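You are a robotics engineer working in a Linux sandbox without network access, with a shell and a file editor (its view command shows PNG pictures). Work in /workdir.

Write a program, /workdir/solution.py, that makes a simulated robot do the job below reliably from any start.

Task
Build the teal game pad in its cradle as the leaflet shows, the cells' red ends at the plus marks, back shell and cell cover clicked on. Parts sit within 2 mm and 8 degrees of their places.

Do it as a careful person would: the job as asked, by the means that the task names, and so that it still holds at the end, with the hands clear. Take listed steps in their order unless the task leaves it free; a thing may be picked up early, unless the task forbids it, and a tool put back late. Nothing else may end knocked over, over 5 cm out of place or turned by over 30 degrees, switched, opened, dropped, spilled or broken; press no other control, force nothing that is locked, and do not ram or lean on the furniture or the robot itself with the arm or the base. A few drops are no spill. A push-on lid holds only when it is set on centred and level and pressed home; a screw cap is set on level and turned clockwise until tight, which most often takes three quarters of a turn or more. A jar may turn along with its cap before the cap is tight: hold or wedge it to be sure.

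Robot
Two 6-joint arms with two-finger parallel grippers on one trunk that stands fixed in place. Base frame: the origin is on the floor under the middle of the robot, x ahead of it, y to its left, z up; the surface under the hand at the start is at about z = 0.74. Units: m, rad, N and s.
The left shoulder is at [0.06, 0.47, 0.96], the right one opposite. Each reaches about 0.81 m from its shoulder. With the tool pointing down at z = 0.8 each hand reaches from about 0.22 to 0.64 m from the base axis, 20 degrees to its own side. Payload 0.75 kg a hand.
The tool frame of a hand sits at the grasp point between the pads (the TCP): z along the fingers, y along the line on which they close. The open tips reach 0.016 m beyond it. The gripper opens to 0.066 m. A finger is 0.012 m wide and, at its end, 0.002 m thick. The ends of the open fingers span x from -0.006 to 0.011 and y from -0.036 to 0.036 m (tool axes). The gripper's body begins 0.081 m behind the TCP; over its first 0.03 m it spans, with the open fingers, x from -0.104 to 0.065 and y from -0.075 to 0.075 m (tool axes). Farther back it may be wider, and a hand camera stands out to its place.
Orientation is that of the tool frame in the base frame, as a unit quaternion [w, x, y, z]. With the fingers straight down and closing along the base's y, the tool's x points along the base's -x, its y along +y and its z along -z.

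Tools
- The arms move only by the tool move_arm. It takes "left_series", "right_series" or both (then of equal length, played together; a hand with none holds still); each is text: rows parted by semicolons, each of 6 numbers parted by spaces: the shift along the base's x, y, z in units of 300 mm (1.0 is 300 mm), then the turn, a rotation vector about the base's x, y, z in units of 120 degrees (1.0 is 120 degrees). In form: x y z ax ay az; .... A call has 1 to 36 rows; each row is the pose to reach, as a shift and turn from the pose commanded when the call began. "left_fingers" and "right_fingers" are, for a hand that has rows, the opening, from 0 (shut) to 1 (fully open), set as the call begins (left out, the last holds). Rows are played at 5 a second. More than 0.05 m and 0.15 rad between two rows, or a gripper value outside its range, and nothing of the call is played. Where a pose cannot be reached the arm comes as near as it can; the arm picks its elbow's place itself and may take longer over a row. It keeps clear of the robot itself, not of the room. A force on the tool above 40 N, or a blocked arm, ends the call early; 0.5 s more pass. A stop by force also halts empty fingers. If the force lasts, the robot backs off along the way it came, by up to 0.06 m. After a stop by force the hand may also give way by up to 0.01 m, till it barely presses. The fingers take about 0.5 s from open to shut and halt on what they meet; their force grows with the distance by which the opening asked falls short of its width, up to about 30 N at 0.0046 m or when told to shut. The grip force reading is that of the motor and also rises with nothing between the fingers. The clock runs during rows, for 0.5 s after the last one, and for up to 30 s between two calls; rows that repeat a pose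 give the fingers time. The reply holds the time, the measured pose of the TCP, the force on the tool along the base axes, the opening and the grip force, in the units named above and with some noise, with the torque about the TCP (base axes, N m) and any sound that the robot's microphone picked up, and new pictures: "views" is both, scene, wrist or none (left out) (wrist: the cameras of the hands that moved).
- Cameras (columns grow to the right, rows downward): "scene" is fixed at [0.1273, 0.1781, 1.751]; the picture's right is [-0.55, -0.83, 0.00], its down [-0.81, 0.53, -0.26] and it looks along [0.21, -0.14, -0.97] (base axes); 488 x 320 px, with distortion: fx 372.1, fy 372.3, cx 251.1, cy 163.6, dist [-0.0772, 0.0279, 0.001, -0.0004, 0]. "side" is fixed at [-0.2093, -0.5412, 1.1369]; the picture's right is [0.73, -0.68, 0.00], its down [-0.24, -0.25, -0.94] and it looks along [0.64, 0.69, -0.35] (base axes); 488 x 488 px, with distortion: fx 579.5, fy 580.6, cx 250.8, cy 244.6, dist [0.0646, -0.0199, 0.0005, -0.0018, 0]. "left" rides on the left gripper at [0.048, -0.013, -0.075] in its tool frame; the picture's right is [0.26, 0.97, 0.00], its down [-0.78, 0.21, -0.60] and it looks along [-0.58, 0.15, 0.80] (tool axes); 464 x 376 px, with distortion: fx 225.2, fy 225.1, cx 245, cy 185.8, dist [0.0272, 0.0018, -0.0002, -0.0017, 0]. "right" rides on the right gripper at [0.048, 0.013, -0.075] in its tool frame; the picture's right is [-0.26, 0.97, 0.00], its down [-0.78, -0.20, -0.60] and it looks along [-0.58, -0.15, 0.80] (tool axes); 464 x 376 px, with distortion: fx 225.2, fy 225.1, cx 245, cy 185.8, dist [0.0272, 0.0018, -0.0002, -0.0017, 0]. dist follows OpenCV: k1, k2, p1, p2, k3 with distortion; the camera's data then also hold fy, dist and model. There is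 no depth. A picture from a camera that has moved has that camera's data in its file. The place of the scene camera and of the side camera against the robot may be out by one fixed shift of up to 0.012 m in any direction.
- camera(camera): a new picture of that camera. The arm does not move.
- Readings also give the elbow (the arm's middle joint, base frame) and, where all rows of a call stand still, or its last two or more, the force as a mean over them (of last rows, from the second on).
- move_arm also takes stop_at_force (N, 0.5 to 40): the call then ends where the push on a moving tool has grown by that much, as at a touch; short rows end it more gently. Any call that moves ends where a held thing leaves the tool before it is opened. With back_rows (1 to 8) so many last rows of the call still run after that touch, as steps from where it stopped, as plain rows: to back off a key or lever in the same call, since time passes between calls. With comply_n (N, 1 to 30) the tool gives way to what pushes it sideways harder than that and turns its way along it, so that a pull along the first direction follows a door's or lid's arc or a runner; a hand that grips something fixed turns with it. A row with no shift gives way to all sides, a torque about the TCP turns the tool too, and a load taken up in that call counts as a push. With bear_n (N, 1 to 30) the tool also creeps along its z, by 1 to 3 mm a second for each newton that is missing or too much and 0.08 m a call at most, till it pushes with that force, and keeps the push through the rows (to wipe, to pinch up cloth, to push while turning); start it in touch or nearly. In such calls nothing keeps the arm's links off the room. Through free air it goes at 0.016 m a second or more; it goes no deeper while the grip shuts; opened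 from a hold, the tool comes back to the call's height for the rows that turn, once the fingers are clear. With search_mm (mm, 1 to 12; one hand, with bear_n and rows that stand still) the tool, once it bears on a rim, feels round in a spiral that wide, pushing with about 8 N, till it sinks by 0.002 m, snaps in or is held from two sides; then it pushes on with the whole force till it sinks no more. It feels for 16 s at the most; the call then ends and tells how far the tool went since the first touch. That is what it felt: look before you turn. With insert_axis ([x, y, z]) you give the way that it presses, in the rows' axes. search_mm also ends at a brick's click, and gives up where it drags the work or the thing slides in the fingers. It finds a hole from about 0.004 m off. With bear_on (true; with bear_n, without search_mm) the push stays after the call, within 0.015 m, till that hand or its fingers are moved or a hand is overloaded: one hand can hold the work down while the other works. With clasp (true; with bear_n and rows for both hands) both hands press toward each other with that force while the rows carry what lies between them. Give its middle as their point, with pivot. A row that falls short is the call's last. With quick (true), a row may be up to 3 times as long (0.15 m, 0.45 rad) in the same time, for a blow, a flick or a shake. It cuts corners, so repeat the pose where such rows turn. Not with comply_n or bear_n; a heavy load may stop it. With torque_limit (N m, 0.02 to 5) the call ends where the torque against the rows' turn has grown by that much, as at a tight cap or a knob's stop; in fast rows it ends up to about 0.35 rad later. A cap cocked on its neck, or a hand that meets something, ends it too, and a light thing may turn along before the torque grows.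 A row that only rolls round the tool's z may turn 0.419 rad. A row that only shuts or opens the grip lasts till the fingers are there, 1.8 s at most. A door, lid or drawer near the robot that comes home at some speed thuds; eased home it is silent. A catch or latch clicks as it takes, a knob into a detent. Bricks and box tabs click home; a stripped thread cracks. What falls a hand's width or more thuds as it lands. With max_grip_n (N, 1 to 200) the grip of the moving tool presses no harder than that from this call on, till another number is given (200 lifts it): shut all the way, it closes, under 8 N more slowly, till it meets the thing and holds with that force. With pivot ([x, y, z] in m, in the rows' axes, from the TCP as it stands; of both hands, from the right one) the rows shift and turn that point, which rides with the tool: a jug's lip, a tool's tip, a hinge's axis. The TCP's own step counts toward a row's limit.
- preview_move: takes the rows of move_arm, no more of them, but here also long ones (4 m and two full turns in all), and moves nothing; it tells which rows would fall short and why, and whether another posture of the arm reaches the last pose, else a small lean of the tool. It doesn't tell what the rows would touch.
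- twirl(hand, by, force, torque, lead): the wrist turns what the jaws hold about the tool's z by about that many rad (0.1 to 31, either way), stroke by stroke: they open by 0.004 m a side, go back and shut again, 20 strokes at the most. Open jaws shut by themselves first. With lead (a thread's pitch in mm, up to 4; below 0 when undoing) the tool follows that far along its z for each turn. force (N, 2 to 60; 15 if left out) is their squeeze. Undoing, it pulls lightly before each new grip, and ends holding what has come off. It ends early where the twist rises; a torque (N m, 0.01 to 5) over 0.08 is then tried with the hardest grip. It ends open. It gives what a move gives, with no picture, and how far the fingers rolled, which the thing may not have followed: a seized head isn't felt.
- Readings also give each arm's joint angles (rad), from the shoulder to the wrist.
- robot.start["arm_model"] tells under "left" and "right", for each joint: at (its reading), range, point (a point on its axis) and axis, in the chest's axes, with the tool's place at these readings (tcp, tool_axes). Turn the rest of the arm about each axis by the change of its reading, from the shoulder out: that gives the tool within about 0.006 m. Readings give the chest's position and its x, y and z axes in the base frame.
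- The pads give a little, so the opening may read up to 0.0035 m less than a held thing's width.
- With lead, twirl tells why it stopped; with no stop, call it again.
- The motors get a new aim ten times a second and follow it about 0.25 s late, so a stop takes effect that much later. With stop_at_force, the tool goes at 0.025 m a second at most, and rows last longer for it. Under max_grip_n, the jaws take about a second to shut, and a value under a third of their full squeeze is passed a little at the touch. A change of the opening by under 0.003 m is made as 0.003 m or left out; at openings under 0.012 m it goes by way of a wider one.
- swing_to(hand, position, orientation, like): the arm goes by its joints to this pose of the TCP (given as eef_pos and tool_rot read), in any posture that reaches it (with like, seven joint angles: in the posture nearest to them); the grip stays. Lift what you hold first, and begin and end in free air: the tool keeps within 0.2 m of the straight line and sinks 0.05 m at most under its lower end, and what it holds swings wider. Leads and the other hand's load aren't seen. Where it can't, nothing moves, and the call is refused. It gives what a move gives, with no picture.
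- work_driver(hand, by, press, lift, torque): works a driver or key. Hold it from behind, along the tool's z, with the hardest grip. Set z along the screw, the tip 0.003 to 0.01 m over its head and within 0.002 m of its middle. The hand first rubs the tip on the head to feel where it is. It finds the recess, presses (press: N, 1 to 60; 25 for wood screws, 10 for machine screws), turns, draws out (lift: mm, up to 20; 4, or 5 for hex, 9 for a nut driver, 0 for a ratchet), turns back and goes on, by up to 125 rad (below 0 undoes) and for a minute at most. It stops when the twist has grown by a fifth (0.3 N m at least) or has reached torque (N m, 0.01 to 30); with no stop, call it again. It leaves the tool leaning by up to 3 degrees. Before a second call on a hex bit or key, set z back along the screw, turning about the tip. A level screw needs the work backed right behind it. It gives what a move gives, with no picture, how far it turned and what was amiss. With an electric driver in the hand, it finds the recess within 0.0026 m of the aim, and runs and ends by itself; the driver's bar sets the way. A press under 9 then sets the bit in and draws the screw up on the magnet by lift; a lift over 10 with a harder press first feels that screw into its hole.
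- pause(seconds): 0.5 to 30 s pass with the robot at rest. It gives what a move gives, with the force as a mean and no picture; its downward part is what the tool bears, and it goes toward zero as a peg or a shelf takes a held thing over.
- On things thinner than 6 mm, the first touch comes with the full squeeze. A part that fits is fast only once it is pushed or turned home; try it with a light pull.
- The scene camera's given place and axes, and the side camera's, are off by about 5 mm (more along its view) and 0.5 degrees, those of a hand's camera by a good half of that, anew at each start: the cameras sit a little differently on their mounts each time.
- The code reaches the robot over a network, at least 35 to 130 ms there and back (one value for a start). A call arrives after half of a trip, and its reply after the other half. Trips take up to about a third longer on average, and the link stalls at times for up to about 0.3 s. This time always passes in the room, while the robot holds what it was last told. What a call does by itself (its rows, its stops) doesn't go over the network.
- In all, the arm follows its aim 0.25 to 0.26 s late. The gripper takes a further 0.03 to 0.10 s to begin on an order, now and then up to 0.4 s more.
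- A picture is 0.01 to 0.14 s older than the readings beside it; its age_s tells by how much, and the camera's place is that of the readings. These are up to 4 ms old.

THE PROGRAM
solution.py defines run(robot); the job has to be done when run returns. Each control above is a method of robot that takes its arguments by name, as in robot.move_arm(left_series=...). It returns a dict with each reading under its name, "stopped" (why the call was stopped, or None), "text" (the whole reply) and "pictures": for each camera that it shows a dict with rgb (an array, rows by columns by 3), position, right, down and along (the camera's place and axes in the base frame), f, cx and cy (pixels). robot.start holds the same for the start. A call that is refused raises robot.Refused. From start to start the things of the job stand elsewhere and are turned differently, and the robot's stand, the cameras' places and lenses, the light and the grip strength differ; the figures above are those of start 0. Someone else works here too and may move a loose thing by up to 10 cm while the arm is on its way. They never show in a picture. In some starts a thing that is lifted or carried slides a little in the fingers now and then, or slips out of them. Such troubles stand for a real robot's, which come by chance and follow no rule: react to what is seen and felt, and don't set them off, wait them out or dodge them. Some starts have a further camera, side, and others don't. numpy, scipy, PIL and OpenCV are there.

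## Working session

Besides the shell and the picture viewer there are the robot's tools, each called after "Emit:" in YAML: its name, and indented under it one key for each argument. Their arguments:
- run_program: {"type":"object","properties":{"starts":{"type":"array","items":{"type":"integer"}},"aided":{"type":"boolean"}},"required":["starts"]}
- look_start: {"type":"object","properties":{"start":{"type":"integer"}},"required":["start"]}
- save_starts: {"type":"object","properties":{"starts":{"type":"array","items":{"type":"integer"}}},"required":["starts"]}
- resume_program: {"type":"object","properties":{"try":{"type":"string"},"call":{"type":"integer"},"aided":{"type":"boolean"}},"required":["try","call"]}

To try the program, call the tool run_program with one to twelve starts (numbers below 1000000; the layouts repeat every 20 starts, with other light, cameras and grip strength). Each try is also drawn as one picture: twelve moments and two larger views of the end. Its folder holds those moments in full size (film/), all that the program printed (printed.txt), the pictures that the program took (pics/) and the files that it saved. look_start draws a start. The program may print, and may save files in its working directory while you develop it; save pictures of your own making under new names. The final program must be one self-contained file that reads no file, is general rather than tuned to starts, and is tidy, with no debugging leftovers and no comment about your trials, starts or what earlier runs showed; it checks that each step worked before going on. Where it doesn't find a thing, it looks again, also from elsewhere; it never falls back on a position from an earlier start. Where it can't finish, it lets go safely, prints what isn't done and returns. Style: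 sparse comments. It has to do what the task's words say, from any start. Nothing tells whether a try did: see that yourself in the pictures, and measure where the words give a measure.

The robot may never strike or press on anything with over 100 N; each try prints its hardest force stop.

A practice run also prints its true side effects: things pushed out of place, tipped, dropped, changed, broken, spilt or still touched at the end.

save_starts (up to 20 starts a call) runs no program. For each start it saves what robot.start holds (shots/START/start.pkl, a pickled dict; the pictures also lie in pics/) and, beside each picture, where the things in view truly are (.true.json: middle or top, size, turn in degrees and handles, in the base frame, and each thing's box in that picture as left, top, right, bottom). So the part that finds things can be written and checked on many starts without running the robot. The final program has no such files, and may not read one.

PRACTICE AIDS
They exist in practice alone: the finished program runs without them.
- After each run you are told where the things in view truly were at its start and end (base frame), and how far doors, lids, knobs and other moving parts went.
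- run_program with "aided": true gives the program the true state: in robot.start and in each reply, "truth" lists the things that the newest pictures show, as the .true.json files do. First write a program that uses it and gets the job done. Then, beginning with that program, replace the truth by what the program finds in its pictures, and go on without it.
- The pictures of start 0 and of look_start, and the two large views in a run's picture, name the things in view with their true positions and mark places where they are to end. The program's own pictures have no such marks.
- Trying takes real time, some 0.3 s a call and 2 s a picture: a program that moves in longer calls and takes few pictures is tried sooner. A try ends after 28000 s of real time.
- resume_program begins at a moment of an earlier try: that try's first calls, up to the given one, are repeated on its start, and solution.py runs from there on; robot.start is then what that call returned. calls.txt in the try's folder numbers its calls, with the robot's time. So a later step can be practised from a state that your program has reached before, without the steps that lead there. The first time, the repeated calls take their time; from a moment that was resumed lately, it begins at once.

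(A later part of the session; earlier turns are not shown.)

```bash
cd /workdir; cat src/a_geometry.py src/b_arm.py
```

```text
"""Builds the teal game pad in its cradle. Lengths are in mm, poses are 4x4 matrices."""
import itertools
from dataclasses import dataclass, field
from functools import cached_property

import cv2
import numpy as np
from scipy.spatial import cKDTree
from scipy.spatial.transform import Rotation

X, Y, Z = np.eye(3)
TABLE = 740.0


# ---------------------------------------------------------------- geometry

def unit(v):
    v = np.asarray(v, float)
    return v / np.maximum(np.linalg.norm(v, axis=-1, keepdims=True), 1e-12)


def spin(vector):
    return cv2.Rodrigues(np.asarray(vector, float))[0]


def spin_of(matrix):
    return Rotation.from_matrix(matrix[:3, :3]).as_rotvec()


def pose(at=(0, 0, 0), turn=None):
    T = np.eye(4)
    T[:3, 3] = at
    if turn is not None:
        T[:3, :3] = turn
    return T


def turned(axis, degrees, at=(0, 0, 0)):
    return pose(at, spin(np.asarray(axis, float) * np.radians(degrees)))


def inverse(T):
    return pose(-T[:3, :3].T @ T[:3, 3], T[:3, :3].T)


def carry(T, points):
    return np.asarray(points, float) @ T[:3, :3].T + T[:3, 3]


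def carry_all(poses, points):
    return points @ np.swapaxes(poses[:, :3, :3], 1, 2) + poses[:, None, :3, 3]


def lifted(T, height):
    T = T.copy()
    T[..., 2, 3] += height
    return T


def nudged(T, step):
    """T shifted by step[:3] and turned about its own origin by step[3:], in the outer frame's axes."""
    return pose(T[:3, 3] + step[:3], spin(step[3:]) @ T[:3, :3])


def shifted(T, shift):
    return pose(T[:3, 3] + shift, T[:3, :3])


def difference(A, B):
    """The step that nudges B onto A."""
    return np.r_[A[:3, 3] - B[:3, 3], spin_of(A[:3, :3] @ B[:3, :3].T)]


def angle(a, b):
    return np.degrees(np.arccos(np.clip(unit(a) @ unit(b), -1, 1)))


def heading(T):
    return np.degrees(np.arctan2(T[1, 0], T[0, 0]))


def disc(diameter, x=0.0, y=0.0):
    a = np.linspace(0, 2 * np.pi, 32, endpoint=False)
    return np.c_[np.cos(a), np.sin(a)] * diameter / 2 + (x, y)


def rect(length, width, x=0.0, y=0.0, corner=0.0):
    signs = np.array([(1, 1), (-1, 1), (-1, -1), (1, -1)])
    centres = signs * (length / 2 - corner, width / 2 - corner) + (x, y)
    if not corner:
        return centres
    a = np.radians(np.arange(4)[:, None] * 90 + np.linspace(0, 90, 7))
    return (centres[:, None] + corner * np.stack([np.cos(a), np.sin(a)], -1)).reshape(-1, 2)


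def plus(length, width, x=0.0, y=0.0):
    arm = np.array([(length, -width), (length, width), (width, width)]) / 2
    return np.vstack([arm @ spin(Z * k * np.pi / 2)[:2, :2].T for k in range(4)]) + (x, y)


@dataclass
class Prism:
    outline: np.ndarray
    low: float
    high: float
    colour: str
    holes: tuple = ()
    drawn: str = 'all'


class Shape:
    """A rigid thing as a stack of prisms: its solid, its edges and points on its skin."""
    CELL = 0.2

    def __init__(self, *prisms, spacing=1.0):
        self.prisms, self.spacing = prisms, spacing
        flat = np.vstack([p.outline for p in prisms])
        self.levels = np.unique([(p.low, p.high) for p in prisms])
        self.low = np.r_[flat.min(0), self.levels[0]]
        self.high = np.r_[flat.max(0), self.levels[-1]]
        self.middle = (self.low + self.high) / 2
        self.radius = np.linalg.norm(self.high - self.middle)
        self._fill()
        self._trace()

    def _fill(self):
        size = np.ceil((self.high - self.low)[:2] / self.CELL).astype(int) + 5
        self.grid = np.zeros((len(self.levels) + 1, size[1], size[0]), np.uint8)
        for index, p in enumerate(self.prisms, 1):
            mask = np.zeros(self.grid.shape[1:], np.uint8)
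            for ring, value in [(p.outline, 1)] + [(hole, 0) for hole in p.holes]:
                corners = ((ring - self.low[:2]) / self.CELL + 2) * 16
                cv2.fillPoly(mask, [np.round(corners).astype(np.int32)], value, shift=4)
            first, last = np.searchsorted(self.levels, (p.low, p.high)) + 1
            self.grid[first:last, mask > 0] = index

    def inside(self, points):
        """The number of the prism at each point, or 0."""
        cell = (points[..., :2] - self.low[:2]) / self.CELL + 2.5
        column = np.clip(cell[..., 0].astype(int), 0, self.grid.shape[2] - 1)
        row = np.clip(cell[..., 1].astype(int), 0, self.grid.shape[1] - 1)
        return self.grid[np.searchsorted(self.levels, points[..., 2]), row, column]

    def _along(self, a, b):
        n = max(1, round(np.linalg.norm(b - a) / self.spacing))
        return a + (b - a) * ((np.arange(n) + 0.5) / n)[:, None]

    def _trace(self):
        rows = []

        def add(a, b, first, second, smooth):
            points = self._along(a, b)
            rows.append(np.c_[points, np.tile(np.r_[unit(b - a), first, second, smooth], (len(points), 1))])

        for p in self.prisms:
            for ring in [p.outline] + [hole[::-1] for hole in p.holes] if p.drawn != 'none' else []:
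                after = np.roll(ring, -1, 0)
                outward = np.cross(unit(np.c_[after - ring, np.zeros(len(ring))]), Z)
                for a, b, out, before in zip(ring, after, outward, np.roll(outward, 1, 0)):
                    add(np.r_[a, p.high], np.r_[b, p.high], Z, out, False)
                    if p.drawn == 'all':
                        add(np.r_[a, p.low], np.r_[b, p.low], -Z, out, False)
                    if p.drawn == 'all' and p.high - p.low > 1.7:
                        add(np.r_[a, p.low], np.r_[a, p.high], before, out, before @ out > 0.9)
        rows = np.vstack(rows)
        points, first, second, smooth = rows[:, :3], rows[:, 6:9], rows[:, 9:12], rows[:, 12] > 0
        sides = np.stack([a * first + b * second for a in (1, -1) for b in (1, -1)])
        around = self.inside(points + 0.4 * sides)
        filled = (around > 0).sum(0)
        colours = np.array([''] + [p.colour for p in self.prisms])[around]
        painted = (filled == 2) & np.any([(colours[k] != colours[3]) & (around[k] > 0) for k in range(3)], 0)
        self.kept = np.where(smooth, around[0] == 0, (filled % 2 == 1) | painted)
        free = unit(np.where(smooth[:, None], sides[0], (sides * (around == 0)[..., None]).sum(0)))
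        self.all_points = points
        self.points, self.tangents, self.first, self.second, self.smooth, self.free = (
            a[self.kept] for a in (points, rows[:, 3:6], first, second, smooth, free))

    @cached_property
    def skin(self):
        """Points about a millimetre apart on the surface, their normals and the numbers of their prisms."""
        counts = np.ceil((self.high - self.low) / 0.9).astype(int)
        lines = [np.linspace(a + 0.15, b - 0.15, n + 1) for a, b, n in zip(self.low, self.high, counts)]
        lattice = np.stack(np.meshgrid(*lines, indexing='ij'), -1)
        number = self.inside(lattice)
        empty = np.pad(number == 0, 1, constant_values=True)
        sides = [(sign * np.eye(3)[k], np.roll(empty, -sign, k)[1:-1, 1:-1, 1:-1]) for k in range(3) for sign in (1, -1)]
        outer = (number > 0) & np.any([free for _, free in sides], 0)
        return lattice[outer], unit(sum(np.outer(free[outer], way) for way, free in sides)), number[outer]

    @cached_property
    def corners(self):
        return np.array([(*xy, z) for p in self.prisms for xy in p.outline for z in (p.low, p.high)])

    def hides(self, points, eye):
        """Which points the solid hides from the eye, all in the shape's frame."""
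        way = unit(eye - points)
        way = np.where(abs(way) < 1e-9, 1e-9, way)
        spans = (np.stack([self.low, self.high])[:, None] - points) / way
        near, far = np.maximum(spans.min(0).max(1), 0), spans.max(0).min(1)
        hidden = np.zeros(len(points), bool)
        k = np.flatnonzero(far > near)
        if len(k):
            steps = int(np.clip((far - near)[k].max() / 0.6, 2, 70))
            t = near[k, None] + (far - near)[k, None] * np.linspace(0, 1, steps) ** 1.3
            hidden[k] = self.inside(points[k, None] + way[k, None] * t[..., None]).any(1)
        return hidden

    def facing(self, eye):
        """Indices of the edge points that can be seen from the eye."""
        way = eye - self.points
        contour = ((way * self.first).sum(1) > 0) != ((way * self.second).sum(1) > 0)
        k = np.flatnonzero((contour | ~self.smooth) & (abs((unit(way) * self.tangents).sum(1)) < 0.95))
        return k[~self.hides(self.points[k] + 0.45 * self.free[k], eye)]


# ---------------------------------------------------------------- arms

UPPER_ARM, ELBOW_BEND, FOREARM, HAND = np.hypot(300, 60), np.arctan2(60, 300), 300.0, 199.8
LOWEST = np.array([-3.0, -1.5, 0.58, -2.9, 0.2, -3.05])
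HIGHEST = np.array([3.0, 1.2, 2.9, 2.9, 2.15, 3.05])
FULL_GAP = 66.0
SAFE_HEIGHT = 803.0
DRIFT_STEP = np.repeat([3, 0.015], 3)
DOWN = np.diag([-1.0, 1.0, -1.0])


def about(axis, angles):
    return Rotation.from_rotvec(np.multiply.outer(np.ravel(angles), axis)).as_matrix().reshape(np.shape(angles) + (3, 3))


def aimed(at, yaw=0.0, lean=0.0):
    """A tool pose with the fingers down, leaning away from the camera's side, turned about the vertical."""
    return pose(at, spin(Z * np.radians(yaw)) @ spin(-Y * np.radians(lean)) @ DOWN)


class Arm:
    """One arm: its kinematics with their calibration, and moves that allow for sag and friction."""

    def __init__(self, robot, side):
        self.robot, self.side = robot, side
        self.sign = -1 if side == 'left' else 1
        self.shoulder = np.array([60.0, -470.0 * self.sign, 960.0])
        along = unit([-0.577, -0.1528 * self.sign, 0.8024])
        right = unit(np.cross(along, Z))
        self.nominal_mount = pose((48.2, 12.7 * self.sign, -74.7), np.c_[right, np.cross(along, right), along])
        self.mount = self.nominal_mount.copy()
        self.errors = np.zeros(6)
        self.encoder_bias = np.zeros(6)
        self.drift = np.zeros(6)
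        self.opening = FULL_GAP
        self.load = self.hold = None
        self.note(robot.start)
        self.lose_aim()

    def forward(self, q):
        q = np.moveaxis(np.asarray(q, float), -1, 0)
        base = about(Z, self.sign * q[0])
        forearm = base @ about(Y, q[1] + q[2])
        R = forearm @ about(Z, self.sign * q[3]) @ about(Y, q[4]) @ about(Z, self.sign * q[5])
        T = np.zeros(R.shape[:-2] + (4, 4))
        T[..., :3, :3], T[..., 3, 3] = R, 1
        T[..., :3, 3] = self.shoulder + base @ about(Y, q[1]) @ (60, 0, 300) + FOREARM * forearm[..., 2] + HAND * R[..., 2]
        return T

    def backward(self, T):
        wrist = T[..., :3, 3] - HAND * T[..., :3, 2] - self.shoulder
        yaw = np.arctan2(wrist[..., 1], wrist[..., 0])
        cosine = ((wrist ** 2).sum(-1) - UPPER_ARM ** 2 - FOREARM ** 2) / (2 * UPPER_ARM * FOREARM)
        elbow = np.arccos(np.clip(cosine, -1, 1))
        upper = (np.arctan2(np.hypot(wrist[..., 0], wrist[..., 1]), wrist[..., 2])
                 - np.arctan2(FOREARM * np.sin(elbow), UPPER_ARM + FOREARM * np.cos(elbow)))
        M = np.swapaxes(about(Z, yaw) @ about(Y, upper + elbow), -1, -2) @ T[..., :3, :3]
        return np.stack([self.sign * yaw, upper - ELBOW_BEND, elbow + ELBOW_BEND,
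                         self.sign * np.arctan2(M[..., 1, 2], M[..., 0, 2]), np.arccos(np.clip(M[..., 2, 2], -1, 1)),
                         self.sign * np.arctan2(M[..., 2, 1], -M[..., 2, 0])], -1)

    def tool_at(self, q):
        return self.forward(q + self.errors)

    def joints_for(self, T):
        return self.backward(T) - self.errors

    @property
    def tool(self):
        return self.tool_at(self.q)

    @staticmethod
    def play(q):
        """How far the joints sag behind their aim, and the half width of their friction bands."""
        forearm = np.sin(q[1] + q[2])
        lever = 0.6 * np.sin(q[1] + ELBOW_BEND) + 0.3 * forearm
        return (np.array([0, 7.2 + 26.7 * lever, 10.4 * forearm - 3.7, 0, 1, 0]) / 1000,
                np.array([2.5, 10.5 + 14.5 * lever, 7.3, 3, 3.8, 2.5]) / 1000)

    def note(self, reply):
        self.reply = reply
        self.gap = 1000 * reply[self.side + '_finger_gap']
        self.force = np.array(reply[self.side + '_force'])
        encoders = np.delete(reply[self.side + '_joint angles'], 2)
        shot = (reply.get('pictures') or {}).get(self.side)
        self.picture = Picture(shot) if shot else None
        if shot:
            self.q = self.backward(self.picture.read @ inverse(self.nominal_mount))
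            self.encoder_bias += 0.3 * (self.q - encoders - self.encoder_bias)
            self.picture.q, self.picture.gap, self.picture.arm = self.q, self.gap, self
            self.picture.pose = self.tool @ self.mount
            mask_fingers(self.picture, self.mount, self.gap)
        else:
            self.q = encoders + self.encoder_bias
        return self.picture

    def swing(self, q):
        """Goes by the joints; this also makes the commanded pose known."""
        T = nudged(self.forward(q), -self.drift)
        turn = Rotation.from_matrix(T[:3, :3]).as_quat(scalar_first=True)
        self.note(self.robot.swing_to(hand=self.side, position=list(T[:3, 3] / 1000), orientation=list(turn),
                                      like=list(np.insert(q, 2, 0))))
        self.aim, self.astray = np.array(q), False

    def lose_aim(self):
        self.aim, self.astray = self.q - self.play(self.q)[0], True

    def leads(self, path):
        """The aims that bring the joints along the path."""
        sag, band = self.play(self.q)
        lead, before, aims = np.clip(self.aim + sag - self.q, -band, band), self.q, []
        for q in path:
            sag, band = self.play(q)
            lead = np.clip(lead + 10 * (q - before), -band, band)
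            aims.append(q - sag + lead)
            before = q
        return aims

    def play_rows(self, aims, opening=None, look=False, **options):
        """Plays joint aims as rows, with more rows between those that lie too far apart."""
        rows, before = [], self.aim
        for aim in aims:
            for n in itertools.count(1):
                steps = before + np.outer(np.arange(n + 1) / n, aim - before)
                poses = self.forward(steps)
                if all((np.linalg.norm(difference(B, A).reshape(2, 3), axis=1) < (48, 0.147)).all()
                       for A, B in zip(poses, poses[1:])):
                    break
            rows += zip(steps[1:], poses[1:])
            before = aim
        if opening is not None:
            self.opening = float(np.clip(opening, 0, FULL_GAP))
            options[self.side + '_fingers'] = self.opening / FULL_GAP
        while rows:
            batch, rows = rows[:36], rows[36:]
            start = self.forward(self.aim)
            scale = np.repeat([300, np.radians(120)], 3)
            options[self.side + '_series'] = ';'.join(
                ' '.join(f'{x:.7f}' for x in difference(T, start) / scale) for _, T in batch)
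            self.note(self.robot.move_arm(views='wrist' if look and not rows else 'none', **options))
            self.aim = batch[-1][0]
            if self.reply['stopped'] or any('out of reach' in key for key in self.reply):
                trace('stopped', self.reply['stopped'], [v for k, v in self.reply.items() if 'of reach' in k])  # dev
                self.lose_aim()
                return False
        return True

    def follow(self, path, rest=1, free=True, **options):
        """Moves along a path of joint angles; in free air it learns from where the arm ends up."""
        aims = self.leads(path)
        done = self.play_rows(aims + aims[-1:] * rest, **options)
        record(self, path, free)  # dev
        if done and free:
            change = np.clip(0.7 * difference(self.forward(self.q), self.forward(path[-1])), -DRIFT_STEP, DRIFT_STEP)
            self.drift += change
            self.aim = self.aim + self.joint_step(self.aim, change)
        return done

    def stay(self, rows=1, **options):
        return self.play_rows([self.aim] * rows, **options)

    def joint_step(self, q, change):
        here = self.forward(q)
        by_joint = np.array([difference(T, here) for T in self.forward(q + 1e-5 * np.eye(6))]).T * 1e5
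        return np.linalg.solve(by_joint, change)

    def line(self, T, step=12.0, start=None):
        """Joints along a straight way to T."""
        start = self.tool if start is None else start
        way = difference(T, start)
        n = int(max(np.linalg.norm(way[:3]) / step, np.linalg.norm(way[3:]) / 0.1)) + 1
        return list(self.joints_for(np.array([nudged(start, way * (k + 1) / n) for k in range(n)])))

    def arc(self, q, start):
        """Joints along the way to q in joint space."""
        way = difference(self.tool_at(q), self.tool_at(start))
        n = int(max(np.linalg.norm(way[:3]) / 36, abs(q - start).max() / 0.125, np.linalg.norm(way[3:]) / 0.125)) + 1
        return [start + (q - start) * (k + 1) / n for k in range(n)]

    def go(self, T, step=6.0, **options):
        return self.follow(self.line(T, step), **options)

    def headroom(self, T):
        """How far the hand and its load would be above the safe height."""
        points = [BODY, on_fingers(finger_section(TIP[2]), FULL_GAP).reshape(-1, 3)]
        if self.load:
            points.append(carry(self.hold, self.load.kind.shape.corners))
        return carry(T, np.vstack(points))[:, 2].min() - SAFE_HEIGHT

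    def travel(self, T, **options):
        """Up, across and down to T."""
        up, over = (lifted(U, max(0, -self.headroom(U))) for U in (self.tool, T))
        if self.astray:
            self.go(lifted(up, 25), 15, free=False)
            self.swing(np.clip(self.aim, LOWEST, HIGHEST))
            up = self.tool
        path = self.line(up, 15)
        for q in self.arc(self.joints_for(over), path[-1]):
            U = self.tool_at(q)
            q[1] += min(0, self.headroom(U)) / np.linalg.norm(U[:2, 3] - self.shoulder[:2])
            path.append(q)
        return self.follow(path + self.line(T, 12, over), **options)
```

```bash
cd /workdir; cat src/c_vision.py src/d_fingers.py
```

```text
# ---------------------------------------------------------------- pictures

class Picture:
    """One picture of a hand camera, with the camera's pose in the base frame."""

    def __init__(self, shot):
        self.rgb = np.ascontiguousarray(shot['rgb'])
        self.size = np.array(self.rgb.shape[1::-1])
        self.focal = np.array([shot['f'], shot.get('fy', shot['f'])], float)
        self.centre = np.array([shot['cx'], shot['cy']], float)
        self.dist = np.array(shot.get('dist', np.zeros(5)), float)
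        u, _, vt = np.linalg.svd(np.array([shot['right'], shot['down'], shot['along']]).T)
        self.read = pose(np.array(shot['position']) * 1000, u @ vt)
        self.pose = self.read.copy()
        self.smooth = cv2.GaussianBlur(self.rgb.astype(np.float32), (0, 0), 0.7)
        self.tones = 12 * np.sqrt(self.smooth + 12)
        self.masked = np.zeros(self.rgb.shape[:2], np.uint8)

    @cached_property
    def edge_maps(self):
        """For eight directions, how clear an edge across that direction lies near each pixel."""
        gx, gy = (cv2.Sobel(self.tones, cv2.CV_32F, *order) / 8 for order in ((1, 0), (0, 1)))
        slopes = [np.linalg.norm(gx * np.cos(a) + gy * np.sin(a), axis=2) for a in np.arange(8) * np.pi / 8]
        pure = [np.maximum(slopes[k] - slopes[k - 4], 0).astype(np.float32) for k in range(8)]
        return np.array([cv2.dilate(255 * m / (m + 4), np.ones((3, 3))) for m in pure], np.uint8)

    def project(self, points):
        """Pixels of points given in the camera's frame."""
        k1, k2, p1, p2 = self.dist[:4]
        x, y = (np.clip(points[..., k] / np.maximum(points[..., 2], 1), -3, 3) for k in (0, 1))
        r = x * x + y * y
        gain = 1 + r * (k1 + r * k2)
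        return np.stack([x * gain + 2 * p1 * x * y + p2 * (r + 2 * x * x),
                         y * gain + 2 * p2 * x * y + p1 * (r + 2 * y * y)], -1) * self.focal + self.centre

    def pixels(self, points):
        return self.project(carry(inverse(self.pose), points))

    def rays(self, pixels):
        K = np.array([[self.focal[0], 0, self.centre[0]], [0, self.focal[1], self.centre[1]], [0, 0, 1]])
        flat = cv2.undistortPoints(np.asarray(pixels, float).reshape(-1, 1, 2), K, self.dist).reshape(-1, 2)
        return unit(np.c_[flat, np.ones(len(flat))]) @ self.pose[:3, :3].T

    def on_plane(self, pixels, height):
        rays, eye = self.rays(pixels), self.pose[:3, 3]
        return eye + rays * ((height - eye[2]) / np.minimum(rays[:, 2], -0.05))[:, None]

    def framed(self, pixels, margin=3):
        return ((pixels >= margin) & (pixels < self.size - margin - 1)).all(-1)

    def clear(self, pixels, margin=3):
        """Which pixels lie in the picture and beside the fingers."""
        at = np.clip(pixels + 0.5, 0, self.size - 1).astype(int)
        return self.framed(pixels, margin) & (self.masked[at[..., 1], at[..., 0]] == 0)


def sample(image, pixels):
    flat = pixels.reshape(-1, pixels.shape[-2], 2).astype(np.float32)
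    values = cv2.remap(image, flat, None, cv2.INTER_LINEAR, borderMode=cv2.BORDER_REPLICATE)
    return values.reshape(pixels.shape[:-1] + image.shape[2:])


def visible_edges(picture, shape, T, others=()):
    """Indices of the shape's edge points that the picture shows; poses are in the camera's frame."""
    k = shape.facing(inverse(T)[:3, 3])
    k = k[picture.clear(picture.project(carry(T, shape.points[k])))]
    for other, U in others:
        back = inverse(U)
        k = k[~other.hides(carry(back @ T, shape.points[k] + 0.45 * shape.free[k]), back[:3, 3])]
    return k


def distinct_edges(picture, shape, T, k):
    """Drops the creases that run so close to another edge that the picture cannot part them."""
    _, uv, normals = edge_frames(picture, T, shape.points[k], shape.tangents[k])
    way = inverse(T)[:3, 3] - shape.points[k]
    crease = ((way * shape.first[k]).sum(1) > 0) == ((way * shape.second[k]).sum(1) > 0)
    a, b = cKDTree(uv).query_pairs(4.5, output_type='ndarray').T
    a, b = np.r_[a, b], np.r_[b, a]
    apart = abs(((uv[a] - uv[b]) * normals[a]).sum(1))
    crowded = (apart > 0.5) & (apart < 3.5) & (abs((normals[a] * normals[b]).sum(1)) > 0.9) & crease[a]
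    crowded &= abs(((shape.points[k[a]] - shape.points[k[b]]) * unit(shape.first + shape.second)[k[a]]).sum(1)) > 0.4
    return np.delete(k, a[crowded])


def edge_frames(picture, T, points, tangents):
    """Camera-frame points, their pixels and the edges' normals in the picture."""
    P = carry(T, points)
    uv = picture.project(P)
    along = unit(picture.project(P + 0.1 * tangents @ T[:3, :3].T) - uv)
    return P, uv, along[:, ::-1] * (1, -1)


def nearest_edges(picture, uv, normals, spread):
    """For each pixel the offset along its normal to the likeliest edge, and that edge's strength."""
    reach = np.ceil(2.2 * spread + 1.5)
    t = np.arange(-reach, reach + 0.25, 0.5)
    line = uv[:, None] + normals[:, None] * t[:, None]
    side = normals[:, None, ::-1] * (1, -1)
    profile = sum(sample(picture.tones, line + k * side) for k in (-1.2, 0, 1.2)) / 3
    slope = np.linalg.norm(profile[:, 2:] - profile[:, :-2], axis=2)
    left, mid, right = slope[:, :-2], slope[:, 1:-1], slope[:, 2:]
    peaks = (mid >= left) & (mid > right) & picture.clear(line[:, 2:-2], 1)
    worth = peaks * mid ** 2 / (mid ** 2 + 6 ** 2) * mid ** 0.3 * np.exp(-0.5 * (t[2:-2] / spread) ** 2)
    rows, best = np.arange(len(uv)), worth.argmax(1)
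    a, b, c = left[rows, best], mid[rows, best], right[rows, best]
    offset = t[2:-2][best] + 0.25 * (a - c) / np.minimum(a - 2 * b + c, -1e-6)
    found = worth[rows, best] > 0
    return np.where(found, offset, 0), b * found


def pixel_motion(picture, T, P, normals):
    """How far a nudge of T moves the points P along their normals, in pixels."""
    across = normals * picture.focal / P[:, 2:]
    by_point = np.c_[across, -(across * P[:, :2]).sum(1) / P[:, 2]]
    return np.c_[by_point, np.cross(P - T[:3, 3], by_point)]


def edge_equations(picture, T, points, tangents, spread):
    """Residuals in pixels, their weights, and their derivatives by a nudge of T."""
    P, uv, normals = edge_frames(picture, T, points, tangents)
    offset, strength = nearest_edges(picture, uv, normals, spread)
    return offset, strength ** 2 / (strength ** 2 + 5 ** 2), pixel_motion(picture, T, P, normals)


@dataclass
class Sighting:
    """A pose fitted in one picture, with its information matrix and the share of edges that bear it out."""
    picture: Picture
    pose: np.ndarray
    information: np.ndarray
    support: float
    count: int
    score: float = 0.0

    def __post_init__(self):
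        self.camera = self.picture.pose.copy()


def doubt(across, height, tilt, yaw):
    """An information matrix from standard deviations in mm and degrees."""
    return np.diag(np.r_[across, across, height, np.radians([tilt, tilt, yaw])] ** -2.0)


def both(R):
    return np.kron(np.eye(2), R)


def fit(picture, shape, start, prior, spreads=(4, 2.5, 1.5, 1, 0.8), others=(), mean=None):
    """Moves the shape from its start till its edges lie on the picture's; all poses are in the base frame."""
    back = inverse(picture.pose)
    axes = both(back[:3, :3])
    T, mean, prior = back @ start, back @ (start if mean is None else mean), axes @ prior @ axes.T
    others = [(other, back @ U) for other, U in others]
    for index, spread in enumerate(spreads):
        if index % 2 == 0:
            k = distinct_edges(picture, shape, T, visible_edges(picture, shape, T, others))
            if len(k) < 12:
                return Sighting(picture, start, np.zeros((6, 6)), 0.0, 0)
            k = k[::len(k) // 600 + 1]
        for _ in range(2):
            offset, weight, J = edge_equations(picture, T, shape.points[k], shape.tangents[k], spread)
            step, pull = np.zeros(6), prior @ difference(mean, T)
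            for _ in range(3):
                w = weight / (1 + ((offset - J @ step) / (0.6 * spread + 0.1)) ** 2) ** 2
                H = J.T @ (J * w[:, None])
                step = np.linalg.solve(H + prior, J.T @ (w * offset) + pull)
            T = nudged(T, step)
    support = (weight * np.exp(-0.5 * ((offset - J @ step) / 0.7) ** 2)).mean()
    return Sighting(picture, picture.pose @ T, axes.T @ H @ axes, support, len(k))


def sweep(picture, shape, T, radius, others=()):
    """The level shift of T within the radius at which its edges best meet the picture's: (merit, pose)."""
    back = inverse(picture.pose)
    k = visible_edges(picture, shape, back @ T, [(other, back @ U) for other, U in others])
    if len(k) < 12:
        return 0.0, T
    k = k[::len(k) // 120 + 1]
    P, uv, normals = edge_frames(picture, back @ T, shape.points[k], shape.tangents[k])
    motion = np.stack([picture.project(P + back[:3, axis]) - uv for axis in (0, 1)])
    pitch = 1.5 / np.linalg.norm(motion, axis=2).mean()
    line = np.arange(-(radius // pitch), radius // pitch + 1) * pitch
    shifts = np.stack(np.meshgrid(line, line), -1).reshape(-1, 2)
    shifts = shifts[np.linalg.norm(shifts, axis=1) <= radius]
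    at = np.clip(uv + 0.5 + np.tensordot(shifts, motion, 1), 0, picture.size - 1).astype(int)
    direction = np.round(np.arctan2(normals[:, 1], normals[:, 0]) * 8 / np.pi).astype(int) % 8
    column, row = at[..., 0], at[..., 1]
    merit = np.where(picture.masked[row, column], 50, picture.edge_maps[direction, row, column]).mean(1) / 255
    merit *= 1 - 0.08 * (shifts ** 2).sum(1) / max(radius, 1) ** 2
    best = merit.argmax()
    return merit[best], shifted(T, np.r_[shifts[best], 0])


# ---------------------------------------------------------------- fingers

TIP = np.array([3.9, 0.0, 16.5])


def finger_section(z):
    """The corners of the +y finger's cross section at this z of the tool, with the fingers shut."""
    back = TIP[2] - z
    return np.array([(x, y, z) for x in (8.8 + 0.199 * back, -1 - 0.365 * back) for y in (0.102 * back - 0.12, 1.92 + 0.442 * back)])


FINGER_PIECES = [np.vstack([finger_section(16.5), finger_section(-40)]),
                 np.array([(x, y, z) for x, z in ((20, -39), (25.5, -45), (25, -53), (19.5, -60), (19.5, -76), (-30, -68),
                                                  (-21.6, -40)) for y in (1.7 - 0.102 * z, 27.5 - 0.15 * (z + 39))])]


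def finger_skin():
    rows = []
    for z in (16.5, 15, 13, 11, 8, 5, 1, -4, -10, -18, -28, -40):
        near_in, near_out, far_in, far_out = finger_section(z)
        rows += [np.linspace(near_in, far_in, 5), np.linspace(near_out, far_out, 5)]
    return np.vstack(rows)


def box_skin(low, high):
    return np.array(list(itertools.product(*(np.linspace(a, b, int((b - a) / 25) + 2) for a, b in zip(low, high)))))


FINGER_SKIN = finger_skin()
BODY = np.vstack([box_skin((-35, -75, -111), (35, 75, -81)), box_skin((-104, -30, -130), (-60, 30, -85)),
                  box_skin((35, -35, -111), (68, 35, -78)), box_skin((-35, -40, -200), (35, 40, -200))[::2]])


def on_fingers(points, gap):
    """Points of the +y finger, on both fingers at this opening."""
    return np.stack([(points + Y * gap / 2) * (1, side, 1) for side in (1, -1)])


def mask_fingers(picture, mount, gap):
    picture.masked[:] = 0
    for piece in FINGER_PIECES:
        for corners in on_fingers(piece, gap):
            points = carry(inverse(mount), (corners[:, None] + corners).reshape(-1, 3) / 2)
            points[:, 2] = np.maximum(points[:, 2], 0.5 * np.linalg.norm(points[:, :2], axis=1))
            hull = cv2.convexHull(np.round(picture.project(points) * 8).astype(np.int32))
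            cv2.fillConvexPoly(picture.masked, hull, 1, shift=3)
    picture.masked = cv2.dilate(picture.masked, cv2.getStructuringElement(cv2.MORPH_ELLIPSE, (5, 5)))


def finger_outline():
    """Points on the edges of the open fingers that the camera sees against the room, their directions, and points inside."""
    near_in, near_out, far_in, _ = finger_section(TIP[2])
    base = finger_section(-38)
    lines = [(near_out, base[1], 16), (near_in, far_in, 8), (far_in, base[2], 18)]
    points = np.vstack([np.linspace(a, b, n + 3)[2:-1] for a, b, n in lines])
    ahead = points + np.vstack([np.tile(unit(b - a), (n, 1)) for a, b, n in lines])
    inner = np.tile(finger_section(0).mean(0), (len(points), 1))
    points, ahead, inner = (on_fingers(p, FULL_GAP).reshape(-1, 3) for p in (points, ahead, inner))
    return points, ahead - points, inner


def measure_mount(pictures, nominal):
    """The camera's pose on the hand, from the outline that the open fingers keep through all the pictures."""
    points, tangents, inner = finger_outline()
    camera = pictures[0]
    image = np.percentile([p.smooth.mean(2) for p in pictures], 65, axis=0).astype(np.float32)
    T = mean = inverse(nominal)
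    prior = doubt(3, 3, 0.35, 0.35) * 0.1
    for spread in (14, 9, 6, 4, 2.5, 1.5, 1.5, 1.5):
        P, uv, normals = edge_frames(camera, T, points, tangents)
        normals *= np.sign(((uv - camera.project(carry(T, inner))) * normals).sum(1))[:, None]
        t = np.arange(-2.5 * spread - 2, 2.5 * spread + 2.1, 0.5)
        profile = sample(image, uv[:, None] + normals[:, None] * t[:, None])
        rise = profile[:, 2:] - profile[:, :-2]
        worth = rise * np.exp(-0.5 * (t[1:-1] / spread / 1.5) ** 2) / (profile[:, :-2] + 20) ** (spread > 2)
        best = np.clip(worth.argmax(1), 1, len(t) - 4)
        a, b, c = (rise[np.arange(len(uv)), best + k] for k in (-1, 0, 1))
        offset = t[best + 1] + np.clip(0.25 * (a - c) / np.minimum(a - 2 * b + c, -1e-6), -0.5, 0.5)
        J, step = pixel_motion(camera, T, P, normals), np.zeros(6)
        for _ in range(4):
            w = (b > 2) * camera.framed(uv) / (1 + ((offset - J @ step) / (0.5 * spread)) ** 2)
            step = np.linalg.solve(J.T @ (J * w[:, None]) + prior, J.T @ (w * offset) + prior @ difference(mean, T))
        T = nudged(T, step)
    trace('mount', w.mean(), difference(inverse(T), nominal) * [1, 1, 1, 57, 57, 57])  # dev
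    return inverse(T)
```

```bash
cd /workdir; cat src/e_parts.py src/f_calibration.py
```

```text
# ---------------------------------------------------------------- parts

ROUND = 24
KEY_HOLES = {'pink': (-57.5, 0), 'orange': (-43, 14.5), 'purple': (-28.5, 0), 'white': (-43, -14.5)}
OUTLINE, HOLLOW = rect(176, 60, corner=16.5), rect(170.8, 54.8, corner=13.9)


@dataclass
class Grip:
    """Two faces to pinch: the point between them, the line across, and how far the tips should pass the point."""
    centre: tuple
    across: np.ndarray
    width: float
    reach: float
    cost: float = 0.0


@dataclass(eq=False)
class Kind:
    """A kind of part; it looks the same after a 1/turns turn about its z."""
    name: str
    shape: Shape
    turns: int = 1
    grips: tuple = ()
    squeeze: float = 20.0

    @cached_property
    def symmetries(self):
        return np.array([turned(Z, 360 * k / self.turns) for k in range(self.turns)])

    @cached_property
    def grasps(self):
        """Tool poses in the part's frame, with their widths and costs."""
        found = []
        for grip, sign in itertools.product(self.grips, (1, -1)):
            across = sign * grip.across
            fingers = on_fingers(FINGER_SKIN, grip.width + 2.4).reshape(-1, 3)
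            for R, back in itertools.product(about(across, np.radians(np.arange(0, 360, 6))), (0, 0.3, 0.6, 0.9)):
                R = np.c_[np.cross(across, R @ -Z), across, R @ -Z]
                G = pose(grip.centre - R @ (TIP - Z * grip.reach * (1 - back)), R)
                if not self.shape.inside(carry(G, fingers + Z * 0.8)).any():
                    found.append((G, grip.width, grip.cost + 1.5 * back + 2 * back ** 2))
        return [np.array(column) for column in zip(*found)]


def front_shell():
    holes = [disc(12.4, *at) for at in KEY_HOLES.values()] + [plus(28.6, 10.3, 43)]
    holes += [rect(11.7, 7.7, x, -10) for x in (-12, 12)]
    wall = np.vstack([[(-57.1, 30)], np.roll(OUTLINE, -7, 0), [(57.1, 30), (57.1, 27.4)],
                      np.roll(HOLLOW, -7, 0)[::-1], [(-57.1, 27.4)]])
    prisms = [Prism(OUTLINE, -2.4, 0, 'teal', holes), Prism(OUTLINE, 0, 1.8, 'teal', [HOLLOW]),
              Prism(wall, 1.8, 10.5, 'teal'), Prism(rect(69.8, 2.6, 0, 28.7), 1.8, 10.5, 'teal'),
              Prism(rect(6, 6, -43), 0, 11.3, 'teal'), Prism(rect(6, 6, 0, -10), 0, 11.3, 'teal')]
    for side in (-1, 1):
        prisms += [Prism(disc(19, 74.5 * side), 0, 6.6, 'teal', [disc(14.4, 74.5 * side)]),
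                   Prism(disc(7.6, 16 * side, 19.5), 0, 12.9, 'teal'), Prism(disc(3.6, 16 * side, 19.5), 12.9, 18.9, 'teal')]
    return Kind('front shell', Shape(*prisms, spacing=1.5))


def round_key(colour):
    shape = Shape(Prism(disc(11.1), 0, 6, colour), Prism(disc(15.1), 6, 7.1, colour), Prism(disc(10.9), 7.1, 14.5, colour))
    return Kind(colour + ' key', shape, ROUND, (Grip((0, 0, 12), Y, 10.9, 3), Grip((0, 0, 2.4), Y, 11.1, 2.4, 1)))


def contact_pad(name, outline, dots, turns, grips):
    prisms = [Prism(disc(4.9, *at), 2.9, 3.9, 'black') for at in dots]
    return Kind(name, Shape(Prism(outline, 0, 3.9, 'pad', [rect(6.6, 6.6)]), *prisms), turns, grips, 10)


def circuit_board():
    prisms = [Prism(rect(126, 48, corner=3.5), 0, 1.6, 'green', [disc(4.8, x, 19.5) for x in (-16, 16)]),
              Prism(rect(56.2, 37.6, 0, -3.25), 1.6, 3.7, 'holder'),
              Prism(rect(14.4, 14.4, -46.1), 1.6, 2.6, 'black'), Prism(rect(15.6, 17.8, 52.1), 1.6, 4.2, 'steel')]
    for side in (-1, 1):
        prisms += [Prism(rect(2.4, 37.6, 26.9 * side, -3.25), 1.6, 12.85, 'holder'),
                   Prism(plus(9.5, 2.6, 35.1, 8.8 * side - 3.25), 0.6, 1.6, 'holder')]
        prisms += [Prism(rect(5.9, 2.4, 18 * side, 17.6 * k - 3.25), 3.7, 10.5, 'holder') for k in (-1, 0, 1)]
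    grips = [Grip((0, y, 9), X, 56.2, 4, cost) for y, cost in ((-3.25, 0), (-11, 0.7), (4.5, 0.7))]
    grips += [Grip((x, -3.25, 8.5), Y, 37.6, 4, 3) for x in (-22.5, 22.5)]
    return Kind('board', Shape(*prisms, spacing=1.5), 1, grips)


FRONT = front_shell()
CRADLE = Kind('cradle', Shape(Prism(rect(200, 84), -14.5, -10, 'wood'), *[
    Prism(rect(24, 70, x), -10, 2, 'wood') for x in (-80, 80)], spacing=4))
KEYS = {colour: round_key(colour) for colour in KEY_HOLES}
MENU = Kind('menu key', Shape(Prism(rect(10.8, 6.7), 0, 5.2, 'grey'), Prism(rect(14.1, 10.05), 5.2, 6.4, 'grey'),
                              Prism(rect(11.3, 7.35), 6.4, 13.5, 'grey')), 2,
            (Grip((0, 0, 11.2), Y, 7.35, 3), Grip((0, 0, 11.2), X, 11.3, 3), Grip((0, 0, 2), Y, 6.7, 2, 1), Grip((0, 0, 2), X, 10.8, 2, 1)))
CROSS = Kind('cross key', Shape(Prism(plus(27.2, 9), 0, 7.4, 'black', drawn='none'), Prism(disc(34.1), 7.4, 8.6, 'black'),
                                Prism(disc(25.6), 8.6, 16, 'black'), Prism(rect(5.95, 5.95), 16, 18.8, 'black')), 4,
             [Grip((0, 0, 13.6), spin(Z * a) @ Y, 25.6, 3) for a in np.arange(6) * np.pi / 12] + [Grip((0, 0, 3), Y, 27.2, 3, 1)])
MOTOR = Kind('motor', Shape(Prism(disc(13.6), 0, 17, 'steel'), Prism(disc(3), 17, 18.3, 'steel', drawn='none'),
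                            Prism(disc(12.5), 18.3, 23.9, 'brass')), ROUND, (Grip((0, 0, 15), Y, 13.6, 4), Grip((0, 0, 8), Y, 13.6, 4, 1)))
SHOULDER = Kind('shoulder key', Shape(Prism(rect(31.7, 6.9, 0, 3.1), 0, 14.2, 'black'), Prism(rect(21.4, 3.7, 0, -2.2), 1.8, 8.2, 'black'),
                                      Prism(rect(26.6, 1.7, 0, -4.9), 0, 8.2, 'black')), 1,
                (Grip((0, 4, 11), X, 31.7, 4), Grip((0, 3.1, 12), Y, 6.9, 2.6, 1.5)))
SQUARE = contact_pad('square pad', rect(42, 42, corner=10.4), [(14.5, 0), (0, 14.5), (-14.5, 0), (0, -14.5)], 4,
                     (Grip((0, 0, 2.2), Y, 42, 2.4),))
NARROW = contact_pad('narrow pad', rect(38, 15.1, corner=4.4), [(12, 0), (-12, 0)], 2,
                     (Grip((0, 0, 2.2), Y, 15.1, 3), Grip((0, 0, 2.2), X, 38, 3, 1)))
BOARD = circuit_board()
CELL = Kind('cell', Shape(Prism(disc(14.15), -24.3, 15, 'yellow'), Prism(disc(14.15), 15, 24.3, 'red'),
                          Prism(disc(5), 24.3, 25.3, 'steel', drawn='none')), ROUND,
            [Grip((0, 0, z), Y, 14.15, 3, abs(z) / 8) for z in (0, -5, 5)])
BACK = Kind('back shell', Shape(Prism(OUTLINE, 0, 21.6, 'teal', [HOLLOW]),
                                Prism(OUTLINE, 21.6, 24, 'teal', [rect(57.6, 43.6)], 'top'), spacing=1.5), 2,
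            [Grip((x, 0, 19), Y, 60, 6, abs(x) / 20) for x in (0, -20, 20)] + [Grip((58.4, y, 22), X, 59.2, 5, 3) for y in (0, -8, 8)])
COVER = Kind('cover', Shape(Prism(rect(56.6, 42.6), 0, 2.2, 'black', drawn='none'),
                            Prism(rect(63, 49, corner=4.6), 2.2, 9.3, 'black'), spacing=1.5), 2,
             [Grip((x, 0, 7), Y, 49, 3, abs(x) / 8) for x in (0, -10, 10)])


@dataclass(eq=False)
class Step:
    """A part's seat in the front shell's frame, and how far it slides in."""
    kind: Kind
    seat: np.ndarray
    stroke: float


STEPS = [*(Step(KEYS[colour], pose((*at, -6)), 6) for colour, at in KEY_HOLES.items()),
         *(Step(MENU, pose((x, -10, -5.2)), 5.2) for x in (-12, 12)), Step(CROSS, pose((43, 0, -7.4)), 7.4),
         *(Step(MOTOR, pose((x, 0, 0)), 6.6) for x in (-74.5, 74.5)),
         *(Step(SHOULDER, pose((x, 30.9, 0)), 10.5) for x in (-46, 46)),
         Step(SQUARE, pose((-43, 0, 8.5)), 4.5), Step(SQUARE, pose((43, 0, 8.5)), 3), Step(NARROW, pose((0, -10, 8.5)), 4.5),
         Step(BOARD, pose((0, 0, 12.9)), 6),
         *(Step(CELL, turned(Y, 90, (-0.5, y, 23.7)), 8) for y in (5.55, -12.05)),
         Step(BACK, pose((0, 0, 10.5)), 3), Step(COVER, pose((0, 0, 32.3)), 2.2)]


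@dataclass(eq=False)
class Thing:
    kind: Kind
    pose: np.ndarray
    step: Step = None

    @property
    def middle(self):
        return carry(self.pose, self.kind.shape.middle)


# ---------------------------------------------------------------- calibration

def trust(sighting):
    """The sighting's information, less what the play of the arm and the bias of edges take away."""
    lever = np.eye(6)
    lever[:3, 3:] = np.cross(np.eye(3), sighting.pose[:3, 3] - sighting.camera[:3, 3]).T
    play = lever @ np.diag([0.5] * 3 + [0.0025] * 3) ** 2 @ lever.T + np.diag([0, 0, 0, 0.012, 0.012, 0.003]) ** 2
    return np.linalg.solve(np.eye(6) + sighting.information @ play, sighting.information)


def seen_pose(sighting):
    """Where the sighting puts the thing under the present calibration."""
    picture = sighting.picture
    return picture.arm.tool_at(picture.q) @ picture.arm.mount @ inverse(sighting.camera) @ sighting.pose


def calibrate(arms, landmarks):
    """Finds the joints' zero errors from landmarks, each (expected pose, its information, sightings)."""
    poses = [expected for expected, _, _ in landmarks]
    size = 6 * (len(arms) + len(landmarks))
    stiffness = np.array([25, 12, 12, 45, 45, 45.0]) ** -2 * 1e6
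    for turn in range(6):
        H, g = np.zeros((size, size)), np.zeros(size)
        for index, arm in enumerate(arms):
            own = np.arange(6) + 6 * index
            H[own, own], g[own] = stiffness, -stiffness * arm.errors
        for index, (expected, prior, sightings) in enumerate(landmarks):
            own = np.arange(6) + 6 * (len(arms) + index)
            H[np.ix_(own, own)] += prior
            g[own] += prior @ difference(expected, poses[index])
            for sighting in sightings:
                arm, q, seen = sighting.picture.arm, sighting.picture.q, seen_pose(sighting)
                riding = inverse(arm.tool_at(q)) @ seen
                by_joint = np.array([difference(T @ riding, seen) for T in arm.tool_at(q + 1e-5 * np.eye(6))]).T * 1e5
                J, miss, W = np.c_[-by_joint, np.eye(6)], difference(seen, poses[index]), trust(sighting)
                W = W / (1 + (turn > 1) * (miss @ W @ miss) / 20)
                used = np.r_[np.arange(6) + 6 * arms.index(arm), own]
                H[np.ix_(used, used)] += J.T @ W @ J
                g[used] += J.T @ W @ miss
        step = np.linalg.solve(H, g).reshape(-1, 6)
        for arm, change in zip(arms, step):
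            arm.errors = arm.errors + change
        poses = [nudged(T, change) for T, change in zip(poses, step[len(arms):])]
    return poses
```

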